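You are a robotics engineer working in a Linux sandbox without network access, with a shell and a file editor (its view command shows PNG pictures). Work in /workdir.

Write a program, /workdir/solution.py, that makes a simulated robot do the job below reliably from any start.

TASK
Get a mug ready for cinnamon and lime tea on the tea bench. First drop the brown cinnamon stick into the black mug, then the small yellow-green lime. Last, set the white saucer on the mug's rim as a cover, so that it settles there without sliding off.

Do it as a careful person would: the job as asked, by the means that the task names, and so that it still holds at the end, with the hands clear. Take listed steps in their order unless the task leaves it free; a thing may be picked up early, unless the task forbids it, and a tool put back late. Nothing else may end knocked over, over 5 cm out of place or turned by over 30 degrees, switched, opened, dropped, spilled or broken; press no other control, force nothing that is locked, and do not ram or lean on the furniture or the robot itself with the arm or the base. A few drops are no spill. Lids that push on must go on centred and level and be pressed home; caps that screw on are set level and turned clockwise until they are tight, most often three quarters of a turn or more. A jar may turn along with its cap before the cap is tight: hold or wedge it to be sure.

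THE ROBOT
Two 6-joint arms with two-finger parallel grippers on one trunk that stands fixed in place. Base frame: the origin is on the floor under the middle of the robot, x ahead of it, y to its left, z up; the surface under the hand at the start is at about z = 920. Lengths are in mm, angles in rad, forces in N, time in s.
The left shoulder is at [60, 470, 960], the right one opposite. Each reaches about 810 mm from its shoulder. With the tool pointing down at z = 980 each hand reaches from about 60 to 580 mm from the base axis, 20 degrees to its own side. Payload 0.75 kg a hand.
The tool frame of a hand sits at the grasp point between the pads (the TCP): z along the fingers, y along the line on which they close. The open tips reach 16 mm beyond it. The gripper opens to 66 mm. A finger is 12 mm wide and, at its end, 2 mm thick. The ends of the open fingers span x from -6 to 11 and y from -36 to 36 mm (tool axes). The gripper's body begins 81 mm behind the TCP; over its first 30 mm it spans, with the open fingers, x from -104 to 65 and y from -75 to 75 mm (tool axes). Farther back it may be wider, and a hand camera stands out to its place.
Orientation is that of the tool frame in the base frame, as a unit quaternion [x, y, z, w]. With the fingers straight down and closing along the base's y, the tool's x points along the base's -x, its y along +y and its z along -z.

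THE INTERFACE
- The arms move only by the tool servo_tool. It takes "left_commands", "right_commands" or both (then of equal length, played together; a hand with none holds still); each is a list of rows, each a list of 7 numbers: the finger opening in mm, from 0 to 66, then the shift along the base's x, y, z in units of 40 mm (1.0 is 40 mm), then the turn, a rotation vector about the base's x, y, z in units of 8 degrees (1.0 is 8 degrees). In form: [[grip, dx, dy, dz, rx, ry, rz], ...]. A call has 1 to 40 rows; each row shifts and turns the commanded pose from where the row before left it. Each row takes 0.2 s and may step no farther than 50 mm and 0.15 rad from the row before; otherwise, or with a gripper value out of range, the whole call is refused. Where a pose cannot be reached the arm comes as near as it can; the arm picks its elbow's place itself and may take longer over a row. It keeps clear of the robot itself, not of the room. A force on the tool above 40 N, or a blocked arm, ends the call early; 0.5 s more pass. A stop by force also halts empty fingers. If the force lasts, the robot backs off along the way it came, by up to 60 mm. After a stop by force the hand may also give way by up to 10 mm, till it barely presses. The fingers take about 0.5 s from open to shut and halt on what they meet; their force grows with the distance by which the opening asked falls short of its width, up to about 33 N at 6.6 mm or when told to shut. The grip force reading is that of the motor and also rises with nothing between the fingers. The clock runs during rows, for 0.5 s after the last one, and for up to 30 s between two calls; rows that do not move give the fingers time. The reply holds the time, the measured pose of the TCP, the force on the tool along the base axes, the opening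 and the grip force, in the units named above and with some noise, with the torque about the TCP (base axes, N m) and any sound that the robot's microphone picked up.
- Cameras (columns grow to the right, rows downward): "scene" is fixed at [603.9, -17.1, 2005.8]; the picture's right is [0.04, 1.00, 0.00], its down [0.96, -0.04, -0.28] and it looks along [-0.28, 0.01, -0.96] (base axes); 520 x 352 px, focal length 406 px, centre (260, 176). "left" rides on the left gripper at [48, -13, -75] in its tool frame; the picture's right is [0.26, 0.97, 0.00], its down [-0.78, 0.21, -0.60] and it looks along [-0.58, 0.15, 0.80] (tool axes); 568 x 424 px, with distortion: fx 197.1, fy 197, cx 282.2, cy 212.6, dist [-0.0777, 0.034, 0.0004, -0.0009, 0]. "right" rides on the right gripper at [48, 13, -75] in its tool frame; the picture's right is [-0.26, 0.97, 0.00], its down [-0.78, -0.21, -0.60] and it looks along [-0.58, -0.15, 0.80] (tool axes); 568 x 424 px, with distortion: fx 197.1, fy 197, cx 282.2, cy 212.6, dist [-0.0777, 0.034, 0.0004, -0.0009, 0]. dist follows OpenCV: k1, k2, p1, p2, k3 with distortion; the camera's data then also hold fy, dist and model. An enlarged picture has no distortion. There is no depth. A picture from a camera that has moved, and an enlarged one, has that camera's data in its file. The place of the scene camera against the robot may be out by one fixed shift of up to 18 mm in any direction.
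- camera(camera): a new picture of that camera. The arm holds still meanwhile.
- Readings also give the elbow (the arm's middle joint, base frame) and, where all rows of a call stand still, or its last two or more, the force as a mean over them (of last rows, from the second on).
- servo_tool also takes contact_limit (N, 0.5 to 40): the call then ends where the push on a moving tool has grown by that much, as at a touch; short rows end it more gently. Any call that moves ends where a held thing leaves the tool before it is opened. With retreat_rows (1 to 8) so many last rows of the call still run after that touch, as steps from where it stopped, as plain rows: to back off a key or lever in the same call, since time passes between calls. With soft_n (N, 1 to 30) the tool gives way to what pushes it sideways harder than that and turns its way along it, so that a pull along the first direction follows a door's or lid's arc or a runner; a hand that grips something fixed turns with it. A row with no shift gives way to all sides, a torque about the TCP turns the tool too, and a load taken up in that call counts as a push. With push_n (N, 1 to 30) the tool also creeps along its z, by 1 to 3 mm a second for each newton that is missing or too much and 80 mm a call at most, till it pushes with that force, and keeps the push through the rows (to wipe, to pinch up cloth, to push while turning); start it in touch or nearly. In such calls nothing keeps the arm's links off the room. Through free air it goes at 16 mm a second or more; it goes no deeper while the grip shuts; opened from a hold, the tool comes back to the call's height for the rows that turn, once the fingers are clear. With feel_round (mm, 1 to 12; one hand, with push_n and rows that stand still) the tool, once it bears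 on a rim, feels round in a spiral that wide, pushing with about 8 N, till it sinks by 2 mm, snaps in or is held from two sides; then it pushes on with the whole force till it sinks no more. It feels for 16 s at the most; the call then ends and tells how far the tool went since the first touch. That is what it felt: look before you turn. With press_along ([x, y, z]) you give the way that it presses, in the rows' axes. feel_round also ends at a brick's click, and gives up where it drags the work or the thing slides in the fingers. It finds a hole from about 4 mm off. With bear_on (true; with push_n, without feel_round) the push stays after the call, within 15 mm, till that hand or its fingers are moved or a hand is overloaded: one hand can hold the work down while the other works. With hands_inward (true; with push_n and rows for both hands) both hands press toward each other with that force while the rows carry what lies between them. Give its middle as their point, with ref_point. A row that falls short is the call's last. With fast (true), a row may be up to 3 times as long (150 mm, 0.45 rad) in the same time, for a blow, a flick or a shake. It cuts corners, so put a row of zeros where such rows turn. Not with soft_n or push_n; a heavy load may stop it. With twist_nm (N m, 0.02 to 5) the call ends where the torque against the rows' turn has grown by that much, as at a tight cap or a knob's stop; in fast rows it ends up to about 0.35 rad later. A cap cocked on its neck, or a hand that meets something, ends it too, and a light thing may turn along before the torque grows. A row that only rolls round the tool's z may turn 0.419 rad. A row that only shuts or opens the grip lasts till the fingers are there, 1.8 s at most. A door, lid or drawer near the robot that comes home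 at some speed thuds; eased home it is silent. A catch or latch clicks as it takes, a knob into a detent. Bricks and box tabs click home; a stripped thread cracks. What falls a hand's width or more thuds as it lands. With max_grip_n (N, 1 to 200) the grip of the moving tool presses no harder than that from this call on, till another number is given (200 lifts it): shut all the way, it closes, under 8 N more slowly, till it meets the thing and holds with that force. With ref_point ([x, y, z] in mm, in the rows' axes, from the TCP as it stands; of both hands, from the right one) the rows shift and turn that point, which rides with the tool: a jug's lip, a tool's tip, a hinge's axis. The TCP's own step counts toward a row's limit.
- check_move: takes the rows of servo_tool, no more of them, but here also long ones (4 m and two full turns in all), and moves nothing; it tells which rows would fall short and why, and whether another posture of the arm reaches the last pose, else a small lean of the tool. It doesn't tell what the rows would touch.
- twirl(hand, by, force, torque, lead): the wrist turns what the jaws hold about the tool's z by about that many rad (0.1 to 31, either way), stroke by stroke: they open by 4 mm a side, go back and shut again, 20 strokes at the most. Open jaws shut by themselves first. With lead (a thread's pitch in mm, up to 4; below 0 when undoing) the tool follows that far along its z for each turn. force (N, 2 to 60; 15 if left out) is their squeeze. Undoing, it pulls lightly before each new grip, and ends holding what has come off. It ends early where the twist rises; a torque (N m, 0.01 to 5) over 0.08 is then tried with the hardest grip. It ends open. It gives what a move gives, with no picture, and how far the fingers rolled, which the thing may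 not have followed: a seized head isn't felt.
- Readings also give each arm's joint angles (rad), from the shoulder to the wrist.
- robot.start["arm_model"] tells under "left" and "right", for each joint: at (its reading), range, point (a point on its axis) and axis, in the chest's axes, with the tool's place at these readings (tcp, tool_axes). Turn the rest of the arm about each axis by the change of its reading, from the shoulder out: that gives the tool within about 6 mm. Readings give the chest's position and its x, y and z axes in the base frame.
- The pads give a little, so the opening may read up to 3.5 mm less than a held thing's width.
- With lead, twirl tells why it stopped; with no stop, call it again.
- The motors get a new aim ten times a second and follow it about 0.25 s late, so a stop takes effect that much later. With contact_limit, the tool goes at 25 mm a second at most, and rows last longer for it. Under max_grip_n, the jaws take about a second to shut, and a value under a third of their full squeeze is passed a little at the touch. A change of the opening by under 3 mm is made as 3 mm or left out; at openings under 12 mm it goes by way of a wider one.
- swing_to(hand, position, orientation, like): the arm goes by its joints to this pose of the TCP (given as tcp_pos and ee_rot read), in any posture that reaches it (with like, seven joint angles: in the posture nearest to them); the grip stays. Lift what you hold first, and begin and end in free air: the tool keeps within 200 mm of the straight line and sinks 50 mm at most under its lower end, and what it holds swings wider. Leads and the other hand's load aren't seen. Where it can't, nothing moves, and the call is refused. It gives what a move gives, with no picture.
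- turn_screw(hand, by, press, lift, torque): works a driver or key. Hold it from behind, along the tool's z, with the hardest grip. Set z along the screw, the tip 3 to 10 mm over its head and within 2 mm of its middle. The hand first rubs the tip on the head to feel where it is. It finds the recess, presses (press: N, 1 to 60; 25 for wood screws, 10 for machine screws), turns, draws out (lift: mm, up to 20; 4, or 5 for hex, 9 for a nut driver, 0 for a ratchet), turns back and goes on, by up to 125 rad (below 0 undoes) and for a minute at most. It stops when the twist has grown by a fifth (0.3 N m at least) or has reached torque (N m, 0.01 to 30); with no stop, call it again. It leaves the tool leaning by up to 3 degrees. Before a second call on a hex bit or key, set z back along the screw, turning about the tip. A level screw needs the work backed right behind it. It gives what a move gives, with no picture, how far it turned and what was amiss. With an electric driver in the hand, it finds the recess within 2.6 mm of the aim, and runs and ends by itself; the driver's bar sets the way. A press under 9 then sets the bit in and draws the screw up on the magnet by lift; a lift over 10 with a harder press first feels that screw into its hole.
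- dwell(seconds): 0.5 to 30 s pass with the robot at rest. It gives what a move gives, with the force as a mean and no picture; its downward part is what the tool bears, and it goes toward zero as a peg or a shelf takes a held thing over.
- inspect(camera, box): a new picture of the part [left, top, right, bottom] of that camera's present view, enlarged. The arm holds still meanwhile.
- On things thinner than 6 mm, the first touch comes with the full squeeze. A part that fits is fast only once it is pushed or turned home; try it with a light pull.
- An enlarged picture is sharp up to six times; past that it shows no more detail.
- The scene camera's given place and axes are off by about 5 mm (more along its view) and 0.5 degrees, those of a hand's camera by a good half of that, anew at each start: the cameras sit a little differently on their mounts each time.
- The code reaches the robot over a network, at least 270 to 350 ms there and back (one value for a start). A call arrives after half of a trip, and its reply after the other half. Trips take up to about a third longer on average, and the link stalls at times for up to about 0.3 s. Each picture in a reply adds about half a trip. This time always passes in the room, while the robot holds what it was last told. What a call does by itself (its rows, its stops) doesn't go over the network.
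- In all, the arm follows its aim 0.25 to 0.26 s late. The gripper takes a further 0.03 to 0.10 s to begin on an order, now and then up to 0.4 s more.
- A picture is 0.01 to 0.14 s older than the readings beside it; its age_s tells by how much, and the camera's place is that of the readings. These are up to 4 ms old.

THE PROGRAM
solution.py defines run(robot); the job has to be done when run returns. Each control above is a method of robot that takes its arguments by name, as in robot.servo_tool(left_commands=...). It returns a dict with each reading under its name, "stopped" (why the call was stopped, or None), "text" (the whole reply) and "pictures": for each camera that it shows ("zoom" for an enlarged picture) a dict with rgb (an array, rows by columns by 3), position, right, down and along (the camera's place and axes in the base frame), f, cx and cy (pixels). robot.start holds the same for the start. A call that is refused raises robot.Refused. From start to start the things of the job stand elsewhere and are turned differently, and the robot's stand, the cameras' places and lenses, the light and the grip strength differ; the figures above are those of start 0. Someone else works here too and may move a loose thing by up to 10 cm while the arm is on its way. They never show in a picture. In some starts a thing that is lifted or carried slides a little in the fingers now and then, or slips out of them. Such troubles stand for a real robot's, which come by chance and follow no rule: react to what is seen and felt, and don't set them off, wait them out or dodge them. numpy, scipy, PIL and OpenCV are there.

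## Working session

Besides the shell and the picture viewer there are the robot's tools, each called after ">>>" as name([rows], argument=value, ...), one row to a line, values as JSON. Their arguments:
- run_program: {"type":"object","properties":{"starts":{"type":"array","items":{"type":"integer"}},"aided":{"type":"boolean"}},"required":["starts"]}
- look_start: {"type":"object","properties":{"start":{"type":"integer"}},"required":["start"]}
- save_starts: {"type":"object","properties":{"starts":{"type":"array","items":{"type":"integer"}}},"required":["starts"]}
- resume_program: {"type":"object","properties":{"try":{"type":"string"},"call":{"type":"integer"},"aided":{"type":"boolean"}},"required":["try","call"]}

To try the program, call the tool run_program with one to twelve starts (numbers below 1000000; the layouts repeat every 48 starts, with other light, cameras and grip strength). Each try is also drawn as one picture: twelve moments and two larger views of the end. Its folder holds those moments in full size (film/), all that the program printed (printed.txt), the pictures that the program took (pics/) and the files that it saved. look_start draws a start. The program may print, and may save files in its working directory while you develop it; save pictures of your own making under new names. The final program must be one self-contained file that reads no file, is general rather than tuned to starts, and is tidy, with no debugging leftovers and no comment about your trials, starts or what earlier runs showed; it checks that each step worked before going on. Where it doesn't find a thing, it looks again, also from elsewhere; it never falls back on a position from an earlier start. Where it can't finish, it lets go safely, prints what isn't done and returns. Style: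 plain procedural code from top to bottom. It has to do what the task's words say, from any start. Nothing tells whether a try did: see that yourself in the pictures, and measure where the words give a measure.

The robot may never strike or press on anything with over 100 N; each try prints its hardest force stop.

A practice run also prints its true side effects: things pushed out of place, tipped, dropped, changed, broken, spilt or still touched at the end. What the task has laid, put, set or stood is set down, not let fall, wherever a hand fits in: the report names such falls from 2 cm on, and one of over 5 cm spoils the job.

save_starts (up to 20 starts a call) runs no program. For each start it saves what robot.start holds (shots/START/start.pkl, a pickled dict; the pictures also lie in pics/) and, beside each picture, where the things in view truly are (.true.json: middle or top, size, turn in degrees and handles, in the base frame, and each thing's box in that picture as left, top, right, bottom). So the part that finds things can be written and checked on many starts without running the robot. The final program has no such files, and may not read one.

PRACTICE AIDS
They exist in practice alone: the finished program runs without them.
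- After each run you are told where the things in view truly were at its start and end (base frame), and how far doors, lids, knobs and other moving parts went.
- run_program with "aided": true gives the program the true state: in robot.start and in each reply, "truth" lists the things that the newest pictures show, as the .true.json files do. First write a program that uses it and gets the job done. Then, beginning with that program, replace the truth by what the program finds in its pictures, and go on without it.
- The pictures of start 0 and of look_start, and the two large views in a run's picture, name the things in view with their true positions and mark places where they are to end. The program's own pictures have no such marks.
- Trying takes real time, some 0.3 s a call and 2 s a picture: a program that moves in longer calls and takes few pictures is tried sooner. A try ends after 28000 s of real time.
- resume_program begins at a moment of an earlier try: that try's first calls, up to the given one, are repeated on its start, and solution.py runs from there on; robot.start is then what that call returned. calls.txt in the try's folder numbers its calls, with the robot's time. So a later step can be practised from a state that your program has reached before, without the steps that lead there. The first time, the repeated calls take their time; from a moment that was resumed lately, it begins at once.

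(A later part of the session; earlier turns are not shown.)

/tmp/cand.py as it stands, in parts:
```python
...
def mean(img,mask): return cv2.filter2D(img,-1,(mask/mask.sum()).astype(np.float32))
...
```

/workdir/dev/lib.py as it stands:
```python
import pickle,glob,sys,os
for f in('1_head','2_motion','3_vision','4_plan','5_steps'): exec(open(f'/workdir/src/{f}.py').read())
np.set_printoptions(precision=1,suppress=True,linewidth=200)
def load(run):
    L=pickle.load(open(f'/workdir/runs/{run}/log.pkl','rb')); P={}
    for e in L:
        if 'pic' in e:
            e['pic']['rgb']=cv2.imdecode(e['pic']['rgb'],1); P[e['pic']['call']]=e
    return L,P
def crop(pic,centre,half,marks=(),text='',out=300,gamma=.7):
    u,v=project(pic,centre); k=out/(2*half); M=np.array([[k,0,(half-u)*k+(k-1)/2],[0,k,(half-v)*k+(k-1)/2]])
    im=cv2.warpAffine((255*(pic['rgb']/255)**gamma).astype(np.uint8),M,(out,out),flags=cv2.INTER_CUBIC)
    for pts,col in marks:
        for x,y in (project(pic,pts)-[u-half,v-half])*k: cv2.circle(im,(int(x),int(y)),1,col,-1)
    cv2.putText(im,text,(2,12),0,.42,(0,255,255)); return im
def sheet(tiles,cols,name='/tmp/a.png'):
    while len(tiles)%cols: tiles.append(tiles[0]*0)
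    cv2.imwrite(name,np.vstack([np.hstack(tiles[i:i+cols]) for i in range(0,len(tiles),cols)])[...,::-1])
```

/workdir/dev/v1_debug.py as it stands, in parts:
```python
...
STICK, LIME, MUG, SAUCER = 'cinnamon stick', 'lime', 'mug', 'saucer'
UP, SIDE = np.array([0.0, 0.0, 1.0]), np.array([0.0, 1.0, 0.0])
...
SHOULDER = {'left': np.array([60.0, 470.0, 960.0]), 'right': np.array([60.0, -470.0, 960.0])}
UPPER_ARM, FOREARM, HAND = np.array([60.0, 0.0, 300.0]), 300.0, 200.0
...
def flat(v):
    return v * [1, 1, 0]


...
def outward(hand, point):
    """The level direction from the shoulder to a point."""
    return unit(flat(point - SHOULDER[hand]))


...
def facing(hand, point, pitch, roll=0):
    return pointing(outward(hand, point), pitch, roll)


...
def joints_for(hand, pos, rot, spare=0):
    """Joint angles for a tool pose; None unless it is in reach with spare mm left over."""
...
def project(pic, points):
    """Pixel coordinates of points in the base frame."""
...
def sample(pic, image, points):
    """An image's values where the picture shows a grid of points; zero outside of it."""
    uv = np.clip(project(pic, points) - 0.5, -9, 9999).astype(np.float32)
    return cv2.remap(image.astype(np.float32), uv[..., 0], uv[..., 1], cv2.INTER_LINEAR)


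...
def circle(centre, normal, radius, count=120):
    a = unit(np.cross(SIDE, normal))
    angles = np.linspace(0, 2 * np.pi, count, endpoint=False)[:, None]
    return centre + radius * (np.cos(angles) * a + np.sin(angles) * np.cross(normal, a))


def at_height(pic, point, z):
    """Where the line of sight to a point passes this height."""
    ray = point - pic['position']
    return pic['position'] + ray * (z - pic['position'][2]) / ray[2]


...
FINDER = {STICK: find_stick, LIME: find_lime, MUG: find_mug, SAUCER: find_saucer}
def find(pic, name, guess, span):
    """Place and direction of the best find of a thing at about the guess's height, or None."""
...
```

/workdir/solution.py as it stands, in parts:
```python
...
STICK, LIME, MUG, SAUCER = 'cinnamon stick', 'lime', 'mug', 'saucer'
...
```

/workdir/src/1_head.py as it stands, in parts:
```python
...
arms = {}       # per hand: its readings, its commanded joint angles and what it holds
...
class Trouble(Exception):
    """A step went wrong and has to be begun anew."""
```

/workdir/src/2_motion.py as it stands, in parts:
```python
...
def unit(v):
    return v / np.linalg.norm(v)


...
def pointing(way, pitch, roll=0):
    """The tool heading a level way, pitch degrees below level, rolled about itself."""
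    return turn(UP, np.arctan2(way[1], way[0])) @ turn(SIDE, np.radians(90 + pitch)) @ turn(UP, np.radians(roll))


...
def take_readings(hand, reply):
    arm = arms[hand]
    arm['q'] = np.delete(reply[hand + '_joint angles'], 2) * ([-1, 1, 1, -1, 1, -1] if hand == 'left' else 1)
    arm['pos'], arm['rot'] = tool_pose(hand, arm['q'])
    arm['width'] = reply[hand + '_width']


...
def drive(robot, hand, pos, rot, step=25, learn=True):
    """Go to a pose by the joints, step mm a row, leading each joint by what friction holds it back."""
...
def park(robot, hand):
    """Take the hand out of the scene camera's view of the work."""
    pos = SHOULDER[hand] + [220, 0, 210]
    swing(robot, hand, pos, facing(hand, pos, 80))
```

View /workdir/runs/011_start10/film.png

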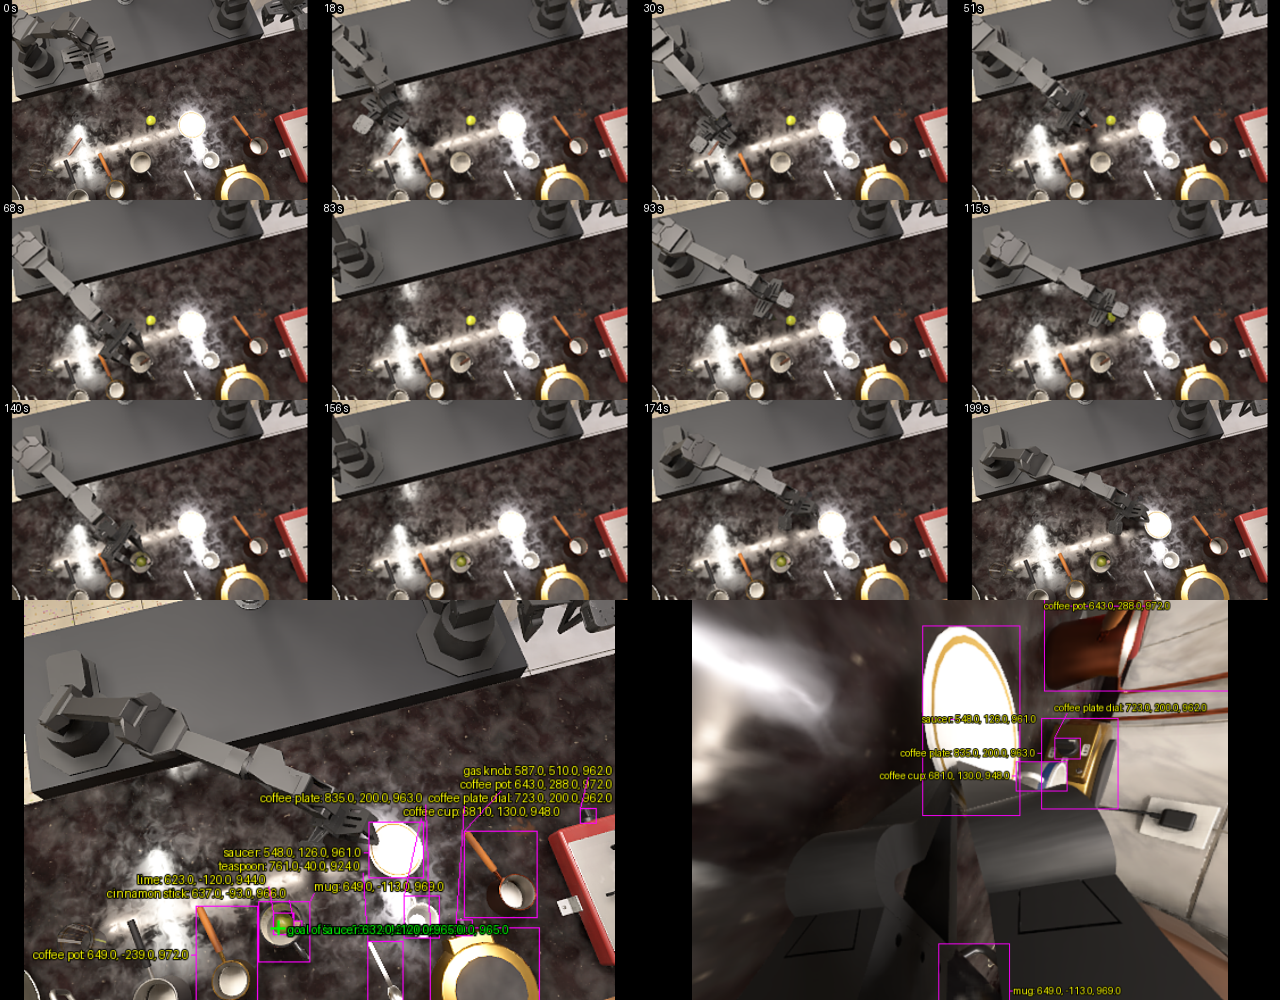

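```bash
cd /workdir; tail -12 runs/011_start10/calls.txt | cut -c1-600; ls runs/011_start10/film; ls runs/011_start10/pics | tail -4; grep -v "^ find.* 500" runs/011_start8/verbose.txt | cut -c1-200 | head -24; sed -n 80,92p runs/011_start8/calls.txt | cut -c1-300
```

```text
117 183.2 s servo_tool
118 184.5 s servo_tool
119 185.8 s servo_tool
120 187.0 s servo_tool
121 188.9 s servo_tool
122 190.5 s servo_tool
123 192.2 s servo_tool
124 193.7 s dwell
125 195.1 s servo_tool
126 196.2 s swing_to
127 197.6 s dwell
128 199.0 s servo_tool
00_0s.png
01_18s.png
02_30s.png
03_51s.png
04_68s.png
05_83s.png
06_93s.png
07_115s.png
08_140s.png
09_156s.png
10_174s.png
11_199s.png
135_right.json
135_right.png
138_right.json
138_right.png
inside 3 cinnamon stick False
grip 13 right 46 -> 46.0
   settle 16 [-0.6 -0.5 -2.3] pitch 55
 find 17 cinnamon stick 60 [-6.8 21.7 18.4] way [-98.   20.1   0. ]
  look cinnamon stick shift [-10.5   8.    7.4] vs true [ 6.3 17.7  7.4]
   settle 19 [-0.6 -1.1 -0.2] pitch 55
 find 20 cinnamon stick 30 [-9.4 21.2 17. ] way [-97.8  20.7   0. ]
  look cinnamon stick shift [-0.7 -1.2 -0.6] vs true [ 5.6 16.4  6.8]
grip 24 left 66.0 -> 66.0
grip 27 right 46 -> 46.0
inside 31 cinnamon stick False
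grip 41 right 46 -> 46.0
   settle 44 [-0.2  0.3 -0.8] pitch 55
 find 45 cinnamon stick 60 [-18.2  25.2  27. ] way [-97.9  20.3   0. ]
  look cinnamon stick shift [-13.1   8.6   8. ] vs true [ 3.7 18.2  8. ]
   settle 47 [ 0.6 -0.7 -0.5] pitch 65
 find 48 cinnamon stick 30 [-12.1  21.   22.7] way [-97.7  21.2   0. ]
  look cinnamon stick shift [-0.5 -2.8  0. ] vs true [ 3.2 15.4  8. ]
   settle 49 [-0.7  0.3  0.6] pitch 65
touch 56 True past 5.0 z 940.3
grip 58 right 0 -> 10.5
PICKED 59 right cinnamon stick
 find 63 mug 130 None
grip 65 left 66.0 -> 66.0
80 117.4 s servo_tool
81 117.8 s camera
82 121.1 s servo_tool
83 123.2 s servo_tool
84 124.5 s servo_tool
85 125.9 s dwell
86 127.4 s servo_tool
87 128.4 s swing_to
88 129.8 s dwell
89 131.4 s servo_tool
90 133.8 s swing_to
91 134.2 s camera
92 134.7 s inspect
```

```bash
cd /workdir; cat runs/011_start10/printed.txt | head; cat > /tmp/t.py <<'E'
exec(open('/workdir/dev/lib.py').read())
L,P=load('011_start10')
for c in sorted(P)[-4:]:
    e=P[c]
    if 'arm' in e:
        a=e['arm']; print(c,a['pos'],np.degrees(a['q']), 'spare',606-np.linalg.norm(a['pos']-HAND*a['rot'][:,2]-SHOULDER[e['hand']]))
import json
for f in sorted(glob.glob('/workdir/runs/011_start10/pics/*.json'))[-1:]:
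    print(f,open(f).read()[:600])
a=P[114]['arm']
pos=a['pos']+25*a['rot'][:,2]+4*a['rot'][:,2]+11*outward('right',a['pos'])
for dz,p in((0,47),(20,42),(45,36)):
    q=pos+UP*dz; r=facing('right',q,p,90); print(q,606-np.linalg.norm(q-HAND*r[:,2]-SHOULDER['right']),np.degrees(joints_for('right',q,r)))
E
python /tmp/t.py; grep -n "STOP" -A22 runs/011_start10/verbose.txt | head -5
```

```text
the right hand was stopped: stopped in row 5 (right hand): the force on the tool passed its limit at 40 N (the readings are from after the stop); the commanded pose is now the measured one
CRASH ", line 131, in play
    raise Trouble(f'the {hand} hand was stopped: {reply["stopped"]}')
<run_path>.Trouble: the right hand was stopped: stopped in row 4 (right hand): the force on the tool passed its limit at 40 N (the readings are from after the stop); the commanded pose is now the measured one

calls 128 real 351s
107 [ 466.4   25.2 1011.1] [50.7 30.6 65.5 -0.4 40.3 90.4] spare 66.52639553938025
111 [492.5  46.4 974.1] [50.  40.  55.9  0.2 41.1 94.6] spare 45.39437396626931
114 [496.   58.5 962.8] [50.5 43.4 52.   0.  41.4 94.9] spare 37.901308541832805
/workdir/runs/011_start10/pics/138_right.json {"position": [434.5, 58.1, 1029.5], "right": [0.6964, 0.3136, 0.6455], "down": [0.1957, -0.9484, 0.2496], "along": [0.6904, -0.0475, -0.7218], "f": 197.1, "cx": 282.2, "cy": 212.6, "fy": 197.0, "dist": [-0.0777, 0.034, 0.0004, -0.0009, 0], "model": "radial", "age_s": 0.025}
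[515.7  82.3 941.7] 12.447790280015852 [50.5 54.8 34.5  0.  47.7 90. ]
[515.7  82.3 961.7] 22.67540969898164 [50.5 49.7 42.7  0.  39.6 90. ]
[515.7  82.3 986.7] 33.345316313046965 [50.5 45.2 49.5  0.  31.3 90. ]
65:STOP 123 servo_tool stopped in row 5 (right hand): the force on the tool passed its limit at 40 N (the readings are from after the stop); the commanded pose is now the measured one time: 192.2
66-left_tcp_pos: [280.3, 469.8, 1167.7]
67-left_ee_rot: [-0.001, 0.997, 0.0, 0.081]
68-left_force: [-0.8, 0.9, 1.1]
69-left_moment: [0.0, -0.01, -0.02]
```

```bash
cd /workdir; cp solution.py dev/v2_debug.py; cat src/1_head.py src/2_motion.py > solution.py; cat >> solution.py <<'E'
np.set_printoptions(precision=0, suppress=True, linewidth=200)
def spare(hand):
    a=arms[hand]; return 606-np.linalg.norm(a['pos']-HAND*a['rot'][:,2]-SHOULDER[hand])
last={}
def play(robot, hand, rows, **options):
    for k in range(0, len(rows), 40):
        reply = robot.servo_tool(**{hand + '_commands': rows[k:k + 40]}, **options)
        take_readings(hand, reply); last.update(reply)
        if reply['stopped']: raise Trouble('stop')
def run(robot):
    for hand in SHOULDER:
        arms[hand] = {'grip': 66, 'holds': None}
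        park(robot, hand)
    for hand,way in (('right',unit(np.array([1,1.2,0]))),):
      for step in (8,20):
        rot=pointing(way,25,90); out=[]
        def at(sp,z=1180):
            d=606-sp; h=z-960
            return SHOULDER[hand]+way*np.sqrt(d*d-h*h)+UP*h+HAND*rot[:,2]
        drive(robot,hand,at(100),rot)
        for sp,z in [(60,1180),(40,1180),(30,1180),(22,1180),(15,1180),(9,1180),(15,1180),(22,1180),(30,1180),(40,1180),(60,1180),(12,1160),(33,1200),(20,1160),(40,1200),(28,1160),(50,1200),(20,1160),(20,1200)]:
            s=''
            try: drive(robot,hand,at(sp,z),rot,step)
            except Trouble:
                s='STOP'; arms[hand]['aim']=arms[hand]['q']
            f=np.array(last[hand+'_force'])
            out.append('%d/%d:%.0f,%.0f%s'%(sp,spare(hand),f@way,f[2],s))
        print(' '.join(out))
E
```

```text
(no output)
```

>>> run_program(starts=[10,8], aided=true)

```text
start 10: the program ran to its end; ended at 79 s after 42 calls; force stops 8, the hardest at 40 N; side effects: none; picture: runs/012_start10/film.png
truly, at the start (base frame, mm): cinnamon stick middle [495.0, -358.0, 926.0], turned -48.0 degrees; mug middle [649.0, -113.0, 969.0], turned 22.0 degrees; lime middle [478.0, -45.0, 939.0], turned -18.0 degrees; saucer middle [537.0, 109.0, 928.0], turned -2.0 degrees; gas knob middle [587.0, 510.0, 962.0], turned to 0.0 degrees (shut 0.0, open 160.0); spark button middle [595.0, 630.0, 964.0], slid to -0.0 (shut 0.0, open 4.0); sponge middle [555.0, 702.0, 934.0]; coffee pot middle [649.0, -239.0, 972.0], turned -80.0 degrees
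truly, at the end (base frame, mm): cinnamon stick middle [495.0, -358.0, 926.0], turned -48.0 degrees; mug middle [649.0, -113.0, 969.0], turned 22.0 degrees; lime middle [478.0, -45.0, 939.0], turned -18.0 degrees; saucer middle [537.0, 109.0, 928.0], turned -2.0 degrees; coffee cup middle [681.0, 130.0, 948.0], turned -180.0 degrees; coffee plate dial middle [723.0, 200.0, 962.0], turned to 0.0 degrees (shut 0.0, open 160.0); coffee pot middle [643.0, 288.0, 972.0], turned -65.0 degrees; teaspoon middle [761.0, 40.0, 924.0], turned 10.0 degrees; coffee plunger middle [834.0, -40.0, 1138.0], slid to -0.0 (shut 0.0, open 12.0); coffee plate middle [835.0, 200.0, 963.0], turned -90.0 degrees; gas knob middle [587.0, 510.0, 962.0], turned to 0.0 degrees (shut 0.0, open 160.0); coffee pot middle [649.0, -239.0, 972.0], turned -80.0 degrees; spark button middle [595.0, 630.0, 964.0], slid to -0.0 (shut 0.0, open 4.0); sugar plunger middle [834.0, -200.0, 1138.0], slid to -0.0 (shut 0.0, open 12.0); sponge middle [555.0, 702.0, 934.0]
truly, parts that move: gas knob turns from 0 (shut) to 160 (open) degrees: 0 at the start, 0 to 0 on the way, 0 at the end; spark button slides from 0 (shut) to 4 (open) mm: -0 at the start, -0 to -0 on the way, -0 at the end; coffee plate dial turns from 0 (shut) to 160 (open) degrees: 0 at the start, 0 to 0 on the way, 0 at the end; coffee plunger slides from 0 (shut) to 12 (open) mm: -0 at the start, -0 to -0 on the way, -0 at the end; sugar plunger slides from 0 (shut) to 12 (open) mm: -0 at the start, -0 to -0 on the way, -0 at the end
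60/59:-26,-8 40/40:-30,-8 30/28:-32,-10 22/22:-35,-10 15/16:-35,-10 9/8:-37,-10 15/13:-36,-10STOP 22/20:-26,-10STOP 30/27:37,8 40/42:33,6 60/58:28,6 12/10:-6,3 33/13:-34,-9STOP 20/19:-10,-3STOP 40/37:34,8 28/28:-25,-4 50/49:30,5 20/18:-35,-9 20/19:-3,-9
60/60:-25,-8 40/40:-29,-8 30/30:-31,-10 22/21:-34,-10 15/13:-36,-11 9/7:-35,-10 15/13:-35,-10STOP 22/21:-31,-7STOP 30/30:35,6 40/39:34,6 60/60:29,5 12/11:-35,-9 33/13:-36,-11STOP 20/20:-29,-9STOP 40/39:29,5 28/29:-30,-6 50/49:30,8 20/19:-36,-9 20/19:9,-5

start 8: the program ran to its end; ended at 80 s after 42 calls; force stops 0; side effects: none; picture: runs/012_start8/film.png
truly, at the start (base frame, mm): cinnamon stick middle [443.0, -78.0, 926.0], turned 165.0 degrees; mug middle [524.0, 25.0, 969.0], turned -6.0 degrees; lime middle [391.0, 173.0, 939.0], turned -84.0 degrees; saucer middle [615.0, 165.0, 928.0], turned -98.0 degrees; tea glass middle [560.0, -330.0, 966.0], turned 150.0 degrees; water glass middle [560.0, -730.0, 978.0], turned 0.0 degrees; serving tray middle [645.0, -550.0, 930.0], turned 0.0 degrees
truly, at the end (base frame, mm): cinnamon stick middle [443.0, -78.0, 926.0], turned 165.0 degrees; mug middle [524.0, 25.0, 969.0], turned -6.0 degrees; lime middle [391.0, 173.0, 939.0], turned -84.0 degrees; saucer middle [615.0, 165.0, 928.0], turned -98.0 degrees; coffee pot middle [649.0, -89.0, 972.0], turned -80.0 degrees; coffee cup middle [681.0, 280.0, 948.0], turned -180.0 degrees; coffee plunger middle [834.0, 110.0, 1138.0], slid to -0.0 (shut 0.0, open 12.0); teaspoon middle [761.0, 190.0, 924.0], turned 10.0 degrees; sugar plunger middle [834.0, -50.0, 1138.0], slid to -0.0 (shut 0.0, open 12.0); coffee pot middle [648.0, -215.0, 978.0], turned -85.0 degrees; coffee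 plate dial middle [723.0, 350.0, 962.0], turned to 0.0 degrees (shut 0.0, open 160.0); spoons drawer middle [428.0, 171.0, 764.0], slid to 0.0 (shut 0.0, open 336.0); tea plunger middle [834.0, -210.0, 1138.0], slid to -0.0 (shut 0.0, open 12.0); tea glass middle [560.0, -330.0, 966.0], turned 150.0 degrees; coffee pot middle [643.0, 438.0, 972.0], turned -65.0 degrees; coffee plate middle [835.0, 350.0, 963.0], turned -90.0 degrees
truly, parts that move: spoons drawer slides from 0 (shut) to 336 (open) mm: 0 at the start, 0 to 0 on the way, 0 at the end; sugar plunger slides from 0 (shut) to 12 (open) mm: -0 at the start, -0 to -0 on the way, -0 at the end; coffee plunger slides from 0 (shut) to 12 (open) mm: -0 at the start, -0 to -0 on the way, -0 at the end; tea plunger slides from 0 (shut) to 12 (open) mm: -0 at the start, -0 to -0 on the way, -0 at the end; coffee plate dial turns from 0 (shut) to 160 (open) degrees: 0 at the start, 0 to 0 on the way, 0 at the end; tokens drawer slides from 0 (shut) to 336 (open) mm: 0 at the start, 0 to 0 on the way, 0 at the end
60/61:-23,-7 40/39:-27,-8 30/30:-28,-8 22/21:-31,-9 15/14:-33,-10 9/7:3,5 15/14:38,9 22/22:34,8 30/30:33,7 40/38:31,5 60/61:28,5 12/13:-34,-9 33/32:31,6 20/20:-32,-8 40/40:30,8 28/28:-28,-5 50/49:28,6 20/19:-33,-9 20/19:30,6
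60/58:-24,-6 40/42:-27,-7 30/29:-29,-8 22/23:-32,-10 15/15:-33,-10 9/8:-33,-9 15/15:37,8 22/21:35,8 30/30:32,6 40/41:30,6 60/59:17,-0 12/11:-35,-8 33/33:31,8 20/19:-33,-8 40/39:29,8 28/27:-29,-6 50/49:29,6 20/18:-32,-8 20/18:24,2
```

```bash
cd /workdir
cat src/1_head.py src/2_motion.py > solution.py; cat >> solution.py <<'E'
np.set_printoptions(precision=0, suppress=True, linewidth=200)
def spare(hand):
    a=arms[hand]; return 606-np.linalg.norm(a['pos']-HAND*a['rot'][:,2]-SHOULDER[hand])
last={}
def play(robot, hand, rows, **options):
    for k in range(0, len(rows), 40):
        reply = robot.servo_tool(**{hand + '_commands': rows[k:k + 40]}, **options)
        take_readings(hand, reply); last.update(reply)
        if reply['stopped']: raise Trouble('stop')
def run(robot):
    for hand in SHOULDER:
        arms[hand] = {'grip': 66, 'holds': None}
        park(robot, hand)
    out=[]
    for hand,way in (('right',unit(np.array([1,1.2,0]))),('left',unit(np.array([1,-1.2,0])))):
        rot=pointing(way,25,90); 
        def at(sp,z=1180):
            d=606-sp; h=z-960
            return SHOULDER[hand]+way*np.sqrt(d*d-h*h)+UP*h+HAND*rot[:,2]
        for sp,z in [(60,1180),(30,1180),(40,1180),(60,1180)]:
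            s=''
            try: drive(robot,hand,at(sp,z),rot,25)
            except Trouble:
                s='STOP'; arms[hand]['aim']=arms[hand]['q']
            f=np.array(last[hand+'_force'])
            out.append('%d:%.0f%s'%(spare(hand),np.linalg.norm(f),s))
            if sp in(30,40): out.append(str(1000*(arms[hand]['q']-arms[hand]['aim'])[1:3]))
        park(robot,hand); out.append('|')
    print(' '.join(out))
E
```

```text
(no output)
```

>>> run_program(starts=[48,49,50,51,52,53,54,55], aided=true)

```text
start 48: the program ran to its end; ended at 30 s after 12 calls; force stops 0; side effects: none; picture: runs/013_start48/film.png
truly, at the start (base frame, mm): cinnamon stick middle [376.0, -209.0, 926.0], turned -48.0 degrees; mug middle [549.0, -5.0, 969.0], turned -146.0 degrees; lime middle [338.0, 63.0, 939.0], turned -57.0 degrees; saucer middle [522.0, 200.0, 928.0], turned -30.0 degrees; tea glass middle [560.0, -380.0, 966.0], turned 150.0 degrees; gas knob middle [587.0, 610.0, 962.0], turned to 0.0 degrees (shut 0.0, open 160.0); coffee pot middle [643.0, 388.0, 972.0], turned -65.0 degrees; serving tray middle [645.0, -600.0, 930.0], turned 0.0 degrees; water glass middle [560.0, -780.0, 978.0], turned 0.0 degrees
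truly, at the end (base frame, mm): cinnamon stick middle [376.0, -209.0, 926.0], turned -48.0 degrees; mug middle [549.0, -5.0, 969.0], turned -146.0 degrees; lime middle [338.0, 63.0, 939.0], turned -57.0 degrees; saucer middle [522.0, 200.0, 928.0], turned -30.0 degrees; tea glass middle [560.0, -380.0, 966.0], turned 150.0 degrees; gas knob middle [587.0, 610.0, 962.0], turned to 0.0 degrees (shut 0.0, open 160.0); coffee pot middle [643.0, 388.0, 972.0], turned -65.0 degrees; tokens drawer middle [428.0, -330.0, 764.0], slid to 0.0 (shut 0.0, open 336.0)
truly, parts that move: gas knob turns from 0 (shut) to 160 (open) degrees: 0 at the start, 0 to 0 on the way, 0 at the end; tea plunger slides from 0 (shut) to 12 (open) mm: -0 at the start, -0 to -0 on the way, -0 at the end; tokens drawer slides from 0 (shut) to 336 (open) mm: 0 at the start, 0 to 0 on the way, 0 at the end
59:23 30:31 [ 5. 19.] 39:33 [ 56. -13.] 60:28 | 56:19 31:27 [12.  9.] 38:30 [ 63. -21.] 63:21 |

start 49: the program ran to its end; ended at 30 s after 12 calls; force stops 0; side effects: none; picture: runs/013_start49/film.png
truly, at the start (base frame, mm): cinnamon stick middle [425.0, -177.0, 926.0], turned 13.0 degrees; mug middle [648.0, 19.0, 969.0], turned -61.0 degrees; lime middle [427.0, -35.0, 939.0], turned -112.0 degrees; saucer middle [535.0, 190.0, 928.0], turned -56.0 degrees; tea glass middle [560.0, -380.0, 966.0], turned 150.0 degrees; gas knob middle [587.0, 610.0, 962.0], turned to 0.0 degrees (shut 0.0, open 160.0); coffee pot middle [643.0, 388.0, 972.0], turned -65.0 degrees; serving tray middle [645.0, -600.0, 930.0], turned 0.0 degrees; water glass middle [560.0, -780.0, 978.0], turned 0.0 degrees
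truly, at the end (base frame, mm): cinnamon stick middle [425.0, -177.0, 926.0], turned 13.0 degrees; mug middle [648.0, 19.0, 969.0], turned -61.0 degrees; lime middle [427.0, -35.0, 939.0], turned -112.0 degrees; saucer middle [535.0, 190.0, 928.0], turned -56.0 degrees; tea glass middle [560.0, -380.0, 966.0], turned 150.0 degrees; gas knob middle [587.0, 610.0, 962.0], turned to 0.0 degrees (shut 0.0, open 160.0); coffee pot middle [643.0, 388.0, 972.0], turned -65.0 degrees; tokens drawer middle [428.0, -330.0, 764.0], slid to 0.0 (shut 0.0, open 336.0)
truly, parts that move: gas knob turns from 0 (shut) to 160 (open) degrees: 0 at the start, 0 to 0 on the way, 0 at the end; coffee plate dial turns from 0 (shut) to 160 (open) degrees: 0 at the start, 0 to 0 on the way, 0 at the end; tokens drawer slides from 0 (shut) to 336 (open) mm: 0 at the start, 0 to 0 on the way, 0 at the end
58:21 31:27 [ 6. 18.] 41:29 [47.  3.] 59:25 | 59:23 30:31 [ 3. 23.] 39:33 [60. -9.] 57:28 |

start 50: the program ran to its end; ended at 30 s after 12 calls; force stops 0; side effects: none; picture: runs/013_start50/film.png
truly, at the start (base frame, mm): cinnamon stick middle [380.0, -214.0, 926.0], turned -154.0 degrees; mug middle [508.0, 55.0, 969.0], turned -169.0 degrees; lime middle [359.0, 93.0, 939.0], turned -11.0 degrees; saucer middle [544.0, 233.0, 928.0], turned -142.0 degrees; tea glass middle [560.0, -330.0, 966.0], turned 150.0 degrees; water glass middle [560.0, -730.0, 978.0], turned 0.0 degrees; serving tray middle [645.0, -550.0, 930.0], turned 0.0 degrees
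truly, at the end (base frame, mm): cinnamon stick middle [380.0, -214.0, 926.0], turned -154.0 degrees; mug middle [508.0, 55.0, 969.0], turned -169.0 degrees; lime middle [359.0, 93.0, 939.0], turned -11.0 degrees; saucer middle [544.0, 233.0, 928.0], turned -142.0 degrees; tea glass middle [560.0, -330.0, 966.0], turned 150.0 degrees; gas knob middle [587.0, 660.0, 962.0], turned to 0.0 degrees (shut 0.0, open 160.0); water glass middle [560.0, -730.0, 978.0], turned 0.0 degrees; coffee pot middle [643.0, 438.0, 972.0], turned -65.0 degrees; serving tray middle [645.0, -550.0, 930.0], turned 0.0 degrees
truly, parts that move: gas knob turns from 0 (shut) to 160 (open) degrees: 0 at the start, 0 to 0 on the way, 0 at the end; coffee plunger slides from 0 (shut) to 12 (open) mm: -0 at the start, -0 to -0 on the way, -0 at the end; coffee plate dial turns from 0 (shut) to 160 (open) degrees: 0 at the start, 0 to 0 on the way, 0 at the end; tea plunger slides from 0 (shut) to 12 (open) mm: -0 at the start, -0 to -0 on the way, -0 at the end; mill crank turns from 0 (shut) to 360 (open) degrees: -0 at the start, -0 to -0 on the way, -0 at the end
59:21 31:28 [-4. 32.] 41:31 [53.  1.] 59:27 | 60:23 30:30 [ 3. 27.] 40:32 [56. -7.] 59:28 |

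start 51: the program ran to its end; ended at 30 s after 12 calls; force stops 0; side effects: none; picture: runs/013_start51/film.png
truly, at the start (base frame, mm): cinnamon stick middle [347.0, -160.0, 926.0], turned -128.0 degrees; mug middle [569.0, -13.0, 969.0], turned -95.0 degrees; lime middle [411.0, -10.0, 939.0], turned -71.0 degrees; saucer middle [570.0, 123.0, 928.0], turned 180.0 degrees; tea glass middle [610.0, -380.0, 966.0], turned 150.0 degrees; gas knob middle [637.0, 610.0, 962.0], turned to 0.0 degrees (shut 0.0, open 160.0)
truly, at the end (base frame, mm): cinnamon stick middle [347.0, -160.0, 926.0], turned -128.0 degrees; mug middle [569.0, -13.0, 969.0], turned -95.0 degrees; lime middle [411.0, -10.0, 939.0], turned -71.0 degrees; saucer middle [570.0, 123.0, 928.0], turned 180.0 degrees; tea glass middle [610.0, -380.0, 966.0], turned 150.0 degrees; gas knob middle [637.0, 610.0, 962.0], turned to 0.0 degrees (shut 0.0, open 160.0)
truly, parts that move: gas knob turns from 0 (shut) to 160 (open) degrees: 0 at the start, 0 to 0 on the way, 0 at the end; spoons drawer slides from 0 (shut) to 336 (open) mm: 0 at the start, 0 to 0 on the way, 0 at the end; coffee plate dial turns from 0 (shut) to 160 (open) degrees: 0 at the start, 0 to 0 on the way, 0 at the end; tokens drawer slides from 0 (shut) to 336 (open) mm: 0 at the start, 0 to 0 on the way, 0 at the end; tea plunger slides from 0 (shut) to 12 (open) mm: -0 at the start, -0 to -0 on the way, -0 at the end
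59:22 30:30 [ 7. 17.] 38:32 [ 65. -21.] 62:27 | 60:23 30:30 [ 6. 24.] 39:32 [ 60. -14.] 60:28 |

start 52: the program ran to its end; ended at 30 s after 12 calls; force stops 0; side effects: none; picture: runs/013_start52/film.png
truly, at the start (base frame, mm): cinnamon stick middle [295.0, -111.0, 926.0], turned -160.0 degrees; mug middle [520.0, 11.0, 969.0], turned -90.0 degrees; lime middle [380.0, 52.0, 939.0], turned -54.0 degrees; saucer middle [611.0, 159.0, 928.0], turned -45.0 degrees; tea glass middle [560.0, -330.0, 966.0], turned 150.0 degrees; gas knob middle [587.0, 660.0, 962.0], turned to 0.0 degrees (shut 0.0, open 160.0); water glass middle [560.0, -730.0, 978.0], turned 0.0 degrees; coffee pot middle [643.0, 438.0, 972.0], turned -65.0 degrees; serving tray middle [645.0, -550.0, 930.0], turned 0.0 degrees
truly, at the end (base frame, mm): cinnamon stick middle [295.0, -111.0, 926.0], turned -160.0 degrees; mug middle [520.0, 11.0, 969.0], turned -90.0 degrees; lime middle [380.0, 52.0, 939.0], turned -54.0 degrees; saucer middle [611.0, 159.0, 928.0], turned -45.0 degrees; tea glass middle [560.0, -330.0, 966.0], turned 150.0 degrees; gas knob middle [587.0, 660.0, 962.0], turned to 0.0 degrees (shut 0.0, open 160.0); water glass middle [560.0, -730.0, 978.0], turned 0.0 degrees; coffee pot middle [643.0, 438.0, 972.0], turned -65.0 degrees; serving tray middle [645.0, -550.0, 930.0], turned 0.0 degrees
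truly, parts that move: gas knob turns from 0 (shut) to 160 (open) degrees: 0 at the start, 0 to 0 on the way, 0 at the end; coffee plate dial turns from 0 (shut) to 160 (open) degrees: 0 at the start, 0 to 0 on the way, 0 at the end; mill crank turns from 0 (shut) to 360 (open) degrees: -0 at the start, -0 to -0 on the way, -0 at the end
58:22 29:27 [12.  6.] 39:32 [ 60. -13.] 60:28 | 59:21 30:27 [ 5. 22.] 40:30 [51. -1.] 59:25 |

start 53: the program ran to its end; ended at 31 s after 12 calls; force stops 0; side effects: none; picture: runs/013_start53/film.png
truly, at the start (base frame, mm): cinnamon stick middle [551.0, -136.0, 926.0], turned -144.0 degrees; mug middle [695.0, 94.0, 969.0], turned -63.0 degrees; lime middle [527.0, 169.0, 939.0], turned 68.0 degrees; saucer middle [636.0, 274.0, 928.0], turned -112.0 degrees
truly, at the end (base frame, mm): cinnamon stick middle [551.0, -136.0, 926.0], turned -144.0 degrees; mug middle [695.0, 94.0, 969.0], turned -63.0 degrees; lime middle [527.0, 169.0, 939.0], turned 68.0 degrees; saucer middle [636.0, 274.0, 928.0], turned -112.0 degrees
truly, parts that move: spoons drawer slides from 0 (shut) to 336 (open) mm: 0 at the start, 0 to 0 on the way, 0 at the end; tokens drawer slides from 0 (shut) to 336 (open) mm: 0 at the start, 0 to 0 on the way, 0 at the end; sugar plunger slides from 0 (shut) to 12 (open) mm: -0 at the start, -0 to -0 on the way, -0 at the end; coffee plunger slides from 0 (shut) to 12 (open) mm: -0 at the start, -0 to -0 on the way, -0 at the end; tea plunger slides from 0 (shut) to 12 (open) mm: -0 at the start, -0 to -0 on the way, -0 at the end
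59:21 31:26 [ 4. 24.] 39:29 [ 60. -14.] 61:25 | 59:20 30:32 [ 7. 16.] 39:32 [58. -9.] 58:28 |

start 54: the program ran to its end; ended at 30 s after 12 calls; force stops 0; side effects: none; picture: runs/013_start54/film.png
truly, at the start (base frame, mm): cinnamon stick middle [370.0, -192.0, 926.0], turned 3.0 degrees; mug middle [534.0, -16.0, 969.0], turned -16.0 degrees; lime middle [317.0, 129.0, 939.0], turned -167.0 degrees; saucer middle [598.0, 113.0, 928.0], turned -98.0 degrees; tea glass middle [560.0, -380.0, 966.0], turned 150.0 degrees; gas knob middle [587.0, 610.0, 962.0], turned to 0.0 degrees (shut 0.0, open 160.0); coffee pot middle [643.0, 388.0, 972.0], turned -65.0 degrees; serving tray middle [645.0, -600.0, 930.0], turned 0.0 degrees; water glass middle [560.0, -780.0, 978.0], turned 0.0 degrees
truly, at the end (base frame, mm): cinnamon stick middle [370.0, -192.0, 926.0], turned 3.0 degrees; mug middle [534.0, -16.0, 969.0], turned -16.0 degrees; lime middle [317.0, 129.0, 939.0], turned -167.0 degrees; saucer middle [598.0, 113.0, 928.0], turned -98.0 degrees; tea glass middle [560.0, -380.0, 966.0], turned 150.0 degrees; gas knob middle [587.0, 610.0, 962.0], turned to 0.0 degrees (shut 0.0, open 160.0); coffee pot middle [643.0, 388.0, 972.0], turned -65.0 degrees
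truly, parts that move: gas knob turns from 0 (shut) to 160 (open) degrees: 0 at the start, 0 to 0 on the way, 0 at the end; coffee plate dial turns from 0 (shut) to 160 (open) degrees: 0 at the start, 0 to 0 on the way, 0 at the end
59:20 30:26 [ 4. 22.] 40:30 [54. -6.] 59:25 | 59:20 30:31 [ 6. 22.] 39:32 [ 58. -16.] 59:28 |

start 55: the program ran to its end; ended at 32 s after 12 calls; force stops 0; side effects: none; picture: runs/013_start55/film.png
truly, at the start (base frame, mm): cinnamon stick middle [316.0, -166.0, 926.0], turned -16.0 degrees; mug middle [551.0, 53.0, 969.0], turned -1.0 degrees; lime middle [373.0, 71.0, 939.0], turned 19.0 degrees; saucer middle [564.0, 176.0, 928.0], turned 103.0 degrees; tea glass middle [560.0, -330.0, 966.0], turned 150.0 degrees; water glass middle [560.0, -730.0, 978.0], turned 0.0 degrees; serving tray middle [645.0, -550.0, 930.0], turned 0.0 degrees
truly, at the end (base frame, mm): cinnamon stick middle [316.0, -166.0, 926.0], turned -16.0 degrees; mug middle [551.0, 53.0, 969.0], turned -1.0 degrees; lime middle [373.0, 71.0, 939.0], turned 19.0 degrees; saucer middle [564.0, 176.0, 928.0], turned 103.0 degrees; tea glass middle [560.0, -330.0, 966.0], turned 150.0 degrees; water glass middle [560.0, -730.0, 978.0], turned 0.0 degrees; coffee pot middle [643.0, 438.0, 972.0], turned -65.0 degrees; serving tray middle [645.0, -550.0, 930.0], turned 0.0 degrees
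truly, parts that move: coffee plunger slides from 0 (shut) to 12 (open) mm: -0 at the start, -0 to -0 on the way, -0 at the end; spoons drawer slides from 0 (shut) to 336 (open) mm: 0 at the start, 0 to 0 on the way, 0 at the end; sugar plunger slides from 0 (shut) to 12 (open) mm: -0 at the start, -0 to -0 on the way, -0 at the end; coffee plate dial turns from 0 (shut) to 160 (open) degrees: 0 at the start, 0 to 0 on the way, 0 at the end; tea plunger slides from 0 (shut) to 12 (open) mm: -0 at the start, -0 to -0 on the way, -0 at the end; tokens drawer slides from 0 (shut) to 336 (open) mm: 0 at the start, 0 to 0 on the way, 0 at the end
58:23 29:31 [13.  1.] 39:34 [ 61. -16.] 61:29 | 59:23 30:29 [ 5. 20.] 40:33 [58. -4.] 59:27 |
```

```bash
cd /workdir; cp dev/v2_debug.py solution.py
cat > /tmp/t.py <<'E'
exec(open('/workdir/dev/lib.py').read())
tiles=[]
for run in ['011_start1','011_start18','011_start28','011_start5','011_start8','011_start10','011_start30','010_start0','010_start3']:
    L,P=load(run)
    V=open(f'/workdir/runs/{run}/verbose.txt').read().split('\n')
    ins=[(int(l.split()[1]),l.split()[-1],'stick' in l) for l in V if l.startswith('inside')]
    hand=[c for c,r,s in ins if s and c in P and P[c]['kind']=='pic'][0]
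    mos=[c for c in sorted(P) if c>hand and P[c]['kind']=='mosaic'][0]
    res=dict((c,r) for c,r,s in ins)
    for c in (hand,mos):
        e=P[c]; m=e['truth'][MUG]; pic=e['pic']
        half=60*pic['f']/np.linalg.norm(m-pic['position'])
        tiles.append(crop(pic,m,half,text=f'{run[4:]} {c} {res.get(c)}',out=210,gamma=1))
sheet(tiles,6)
E
python /tmp/t.py
```

```text
(no output)
```

View /tmp/a.png

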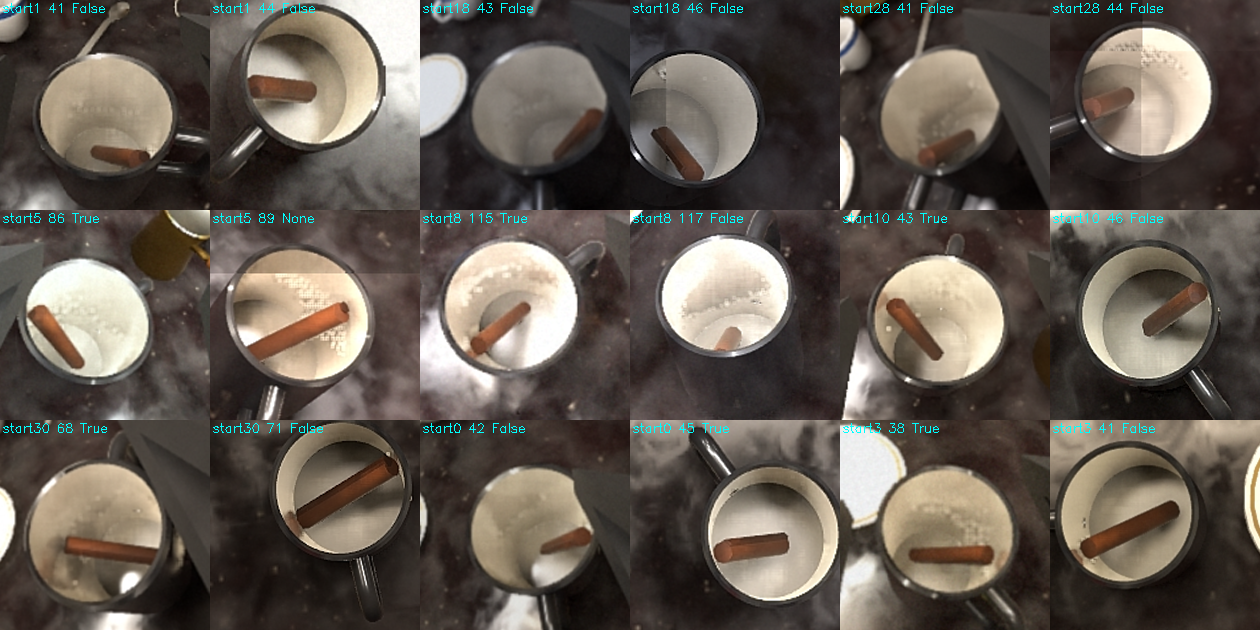

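```bash
cd /workdir; cat > dev/t_inside.py <<'E'
exec(open('/workdir/dev/lib.py').read())
def shares(pic,mouth):
    disc = np.stack([circle(mouth, UP, radius) for radius in np.sqrt(np.linspace(9, 32 ** 2, 30))])
    rgb=sample(pic,pic['rgb'],disc).reshape(-1,3)+10
    red,green,blue=(rgb/np.median(rgb,0)).T
    return [np.mean((red>k*green)&(red>1.4*blue)) for k in(1.2,1.3,1.4)],[np.mean((green>k*blue)&(red<1.1*green)) for k in (1.3,1.5,1.8)]
rows={}
rng=np.random.default_rng(0)
for run in sorted(glob.glob('/workdir/runs/01[01]_*')):
    run=os.path.basename(run); L,P=load(run); n=0
    V=open(f'/workdir/runs/{run}/verbose.txt').read().split('\n')
    peeks=[int(l.split()[1]) for l in V if l.startswith('inside')]
    for c in sorted(P):
        e=P[c]
        if e['kind']=='mosaic' or (e['kind']=='pic' and c in peeks):
            t=e['truth']; m=t[MUG]; pic=e['pic']
            if np.linalg.norm(flat(t[SAUCER]-m))<30: continue
            f=find(pic,MUG,m,30); 
            if e['kind']=='mosaic': m=at_height(pic,f[0],1018) if f else m
            elif f: m=f[0]
            st,li=[np.linalg.norm(flat(t[k]-t[MUG]))<36 for k in(STICK,LIME)]
            n+=1
            if n>6: break
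            a,b=shares(pic,m); a2,b2=shares(pic,m+[10,10,0])
            rows.setdefault((e['kind'],bool(st),bool(li)),[]).append(a+b+a2+b2)
np.set_printoptions(precision=1)
for k,v in sorted(rows.items()):
    v=100*np.array(v); print(k,len(v)); print('  min',v.min(0)); print('  max',v.max(0))
E
python dev/t_inside.py
```

```text
('mosaic', False, False) 15
  min [0. 0. 0. 0. 0. 0. 0. 0. 0. 0. 0. 0.]
  max [0.  0.  0.  0.1 0.  0.  0.1 0.  0.  0.  0.  0. ]
('mosaic', True, False) 21
  min [0. 0. 0. 0. 0. 0. 0. 0. 0. 0. 0. 0.]
  max [21.1 18.4 12.5  0.1  0.   0.  16.3 14.  10.8  0.   0.   0. ]
('mosaic', True, True) 4
  min [ 0.   0.   0.  23.5 11.9  0.1  0.1  0.1  0.  20.5  6.6  0.5]
  max [ 1.4  1.4  1.3 25.5 20.8  9.7  1.9  1.9  1.9 23.  19.1  8.4]
('pic', True, False) 9
  min [0. 0. 0. 0. 0. 0. 0. 0. 0. 0. 0. 0.]
  max [10.1  9.2  7.8  0.   0.   0.   8.8  8.   6.8  0.   0.   0. ]
('pic', True, True) 4
  min [ 1.2  0.2  0.1 15.  13.5 10.   0.7  0.1  0.   8.1  7.3  6.1]
  max [ 9.3  9.1  8.2 19.6 17.2 12.4  4.2  3.9  2.1 17.8 15.8 12. ]
```

```bash
cd /workdir; cat > /tmp/t.py <<'E'
exec(open('/workdir/dev/lib.py').read())
tiles=[]
for run in ['011_start5','011_start8','011_start30']:
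    L,P=load(run); n=0
    for e in L:
        if e['kind']=='find' and e['found'] is None and e['span'] not in (20,500,260) and e['call'] in P and P[e['call']]['kind']=='pic':
            pic=P[e['call']]['pic']; n+=1
            if n>2: continue
            print(run,e['call'],e['name'],e['guess']-e['true'])
            for f in FINDER[e['name']](pic,e['guess'],e['span']): print('    %.2f'%f[0],f[1]-e['true'],100*f[2])
            im=pic['rgb'].copy(); cv2.putText(im,f"{run} {e['call']} {e['name']}",(2,14),0,.5,(0,255,255))
            for x,y in project(pic,circle(e['guess'],UP,20,20)): cv2.circle(im,(int(x),int(y)),1,(255,0,0),-1)
            tiles.append(im)
sheet(tiles,2)
E
python /tmp/t.py
```

```text
011_start5 105 lime [-3.6 -4.7  0. ]
    1.51 [-4.5 -2.9  7.3] [  0.   0. 100.]
    1.48 [  5.8  -6.6 -11.4] [  0.   0. 100.]
    1.46 [ 15.4 -10.3 -26.7] [  0.   0. 100.]
011_start5 131 lime [-3.6 -4.7  0. ]
    1.37 [-4.2 -2.9  7.1] [  0.   0. 100.]
    1.40 [  6.1  -6.1 -12.3] [  0.   0. 100.]
    1.26 [ 17.   -9.9 -29.4] [  0.   0. 100.]
011_start8 63 mug [12.1  8.5  0. ]
    0.61 [-1.4 13.4 15.9] [-9.6 -1.4 99.5]
    0.88 [35.2 86.3 24.8] [-10.5   5.1  99.3]
    1.10 [-75.9 -40.5   6.6] [-2.6  2.9 99.9]
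011_start30 38 mug [-19.3  16.9   0. ]
    0.54 [ 3.3 11.6 16.9] [ 0.6 14.4 99. ]
    0.44 [-66.8 103.1  20.3] [-9.9  1.9 99.5]
    0.91 [-105.6    5.2  -17.3] [-16.8  25.5  95.2]
011_start30 126 saucer [-62.3  71.9  -0.8]
```

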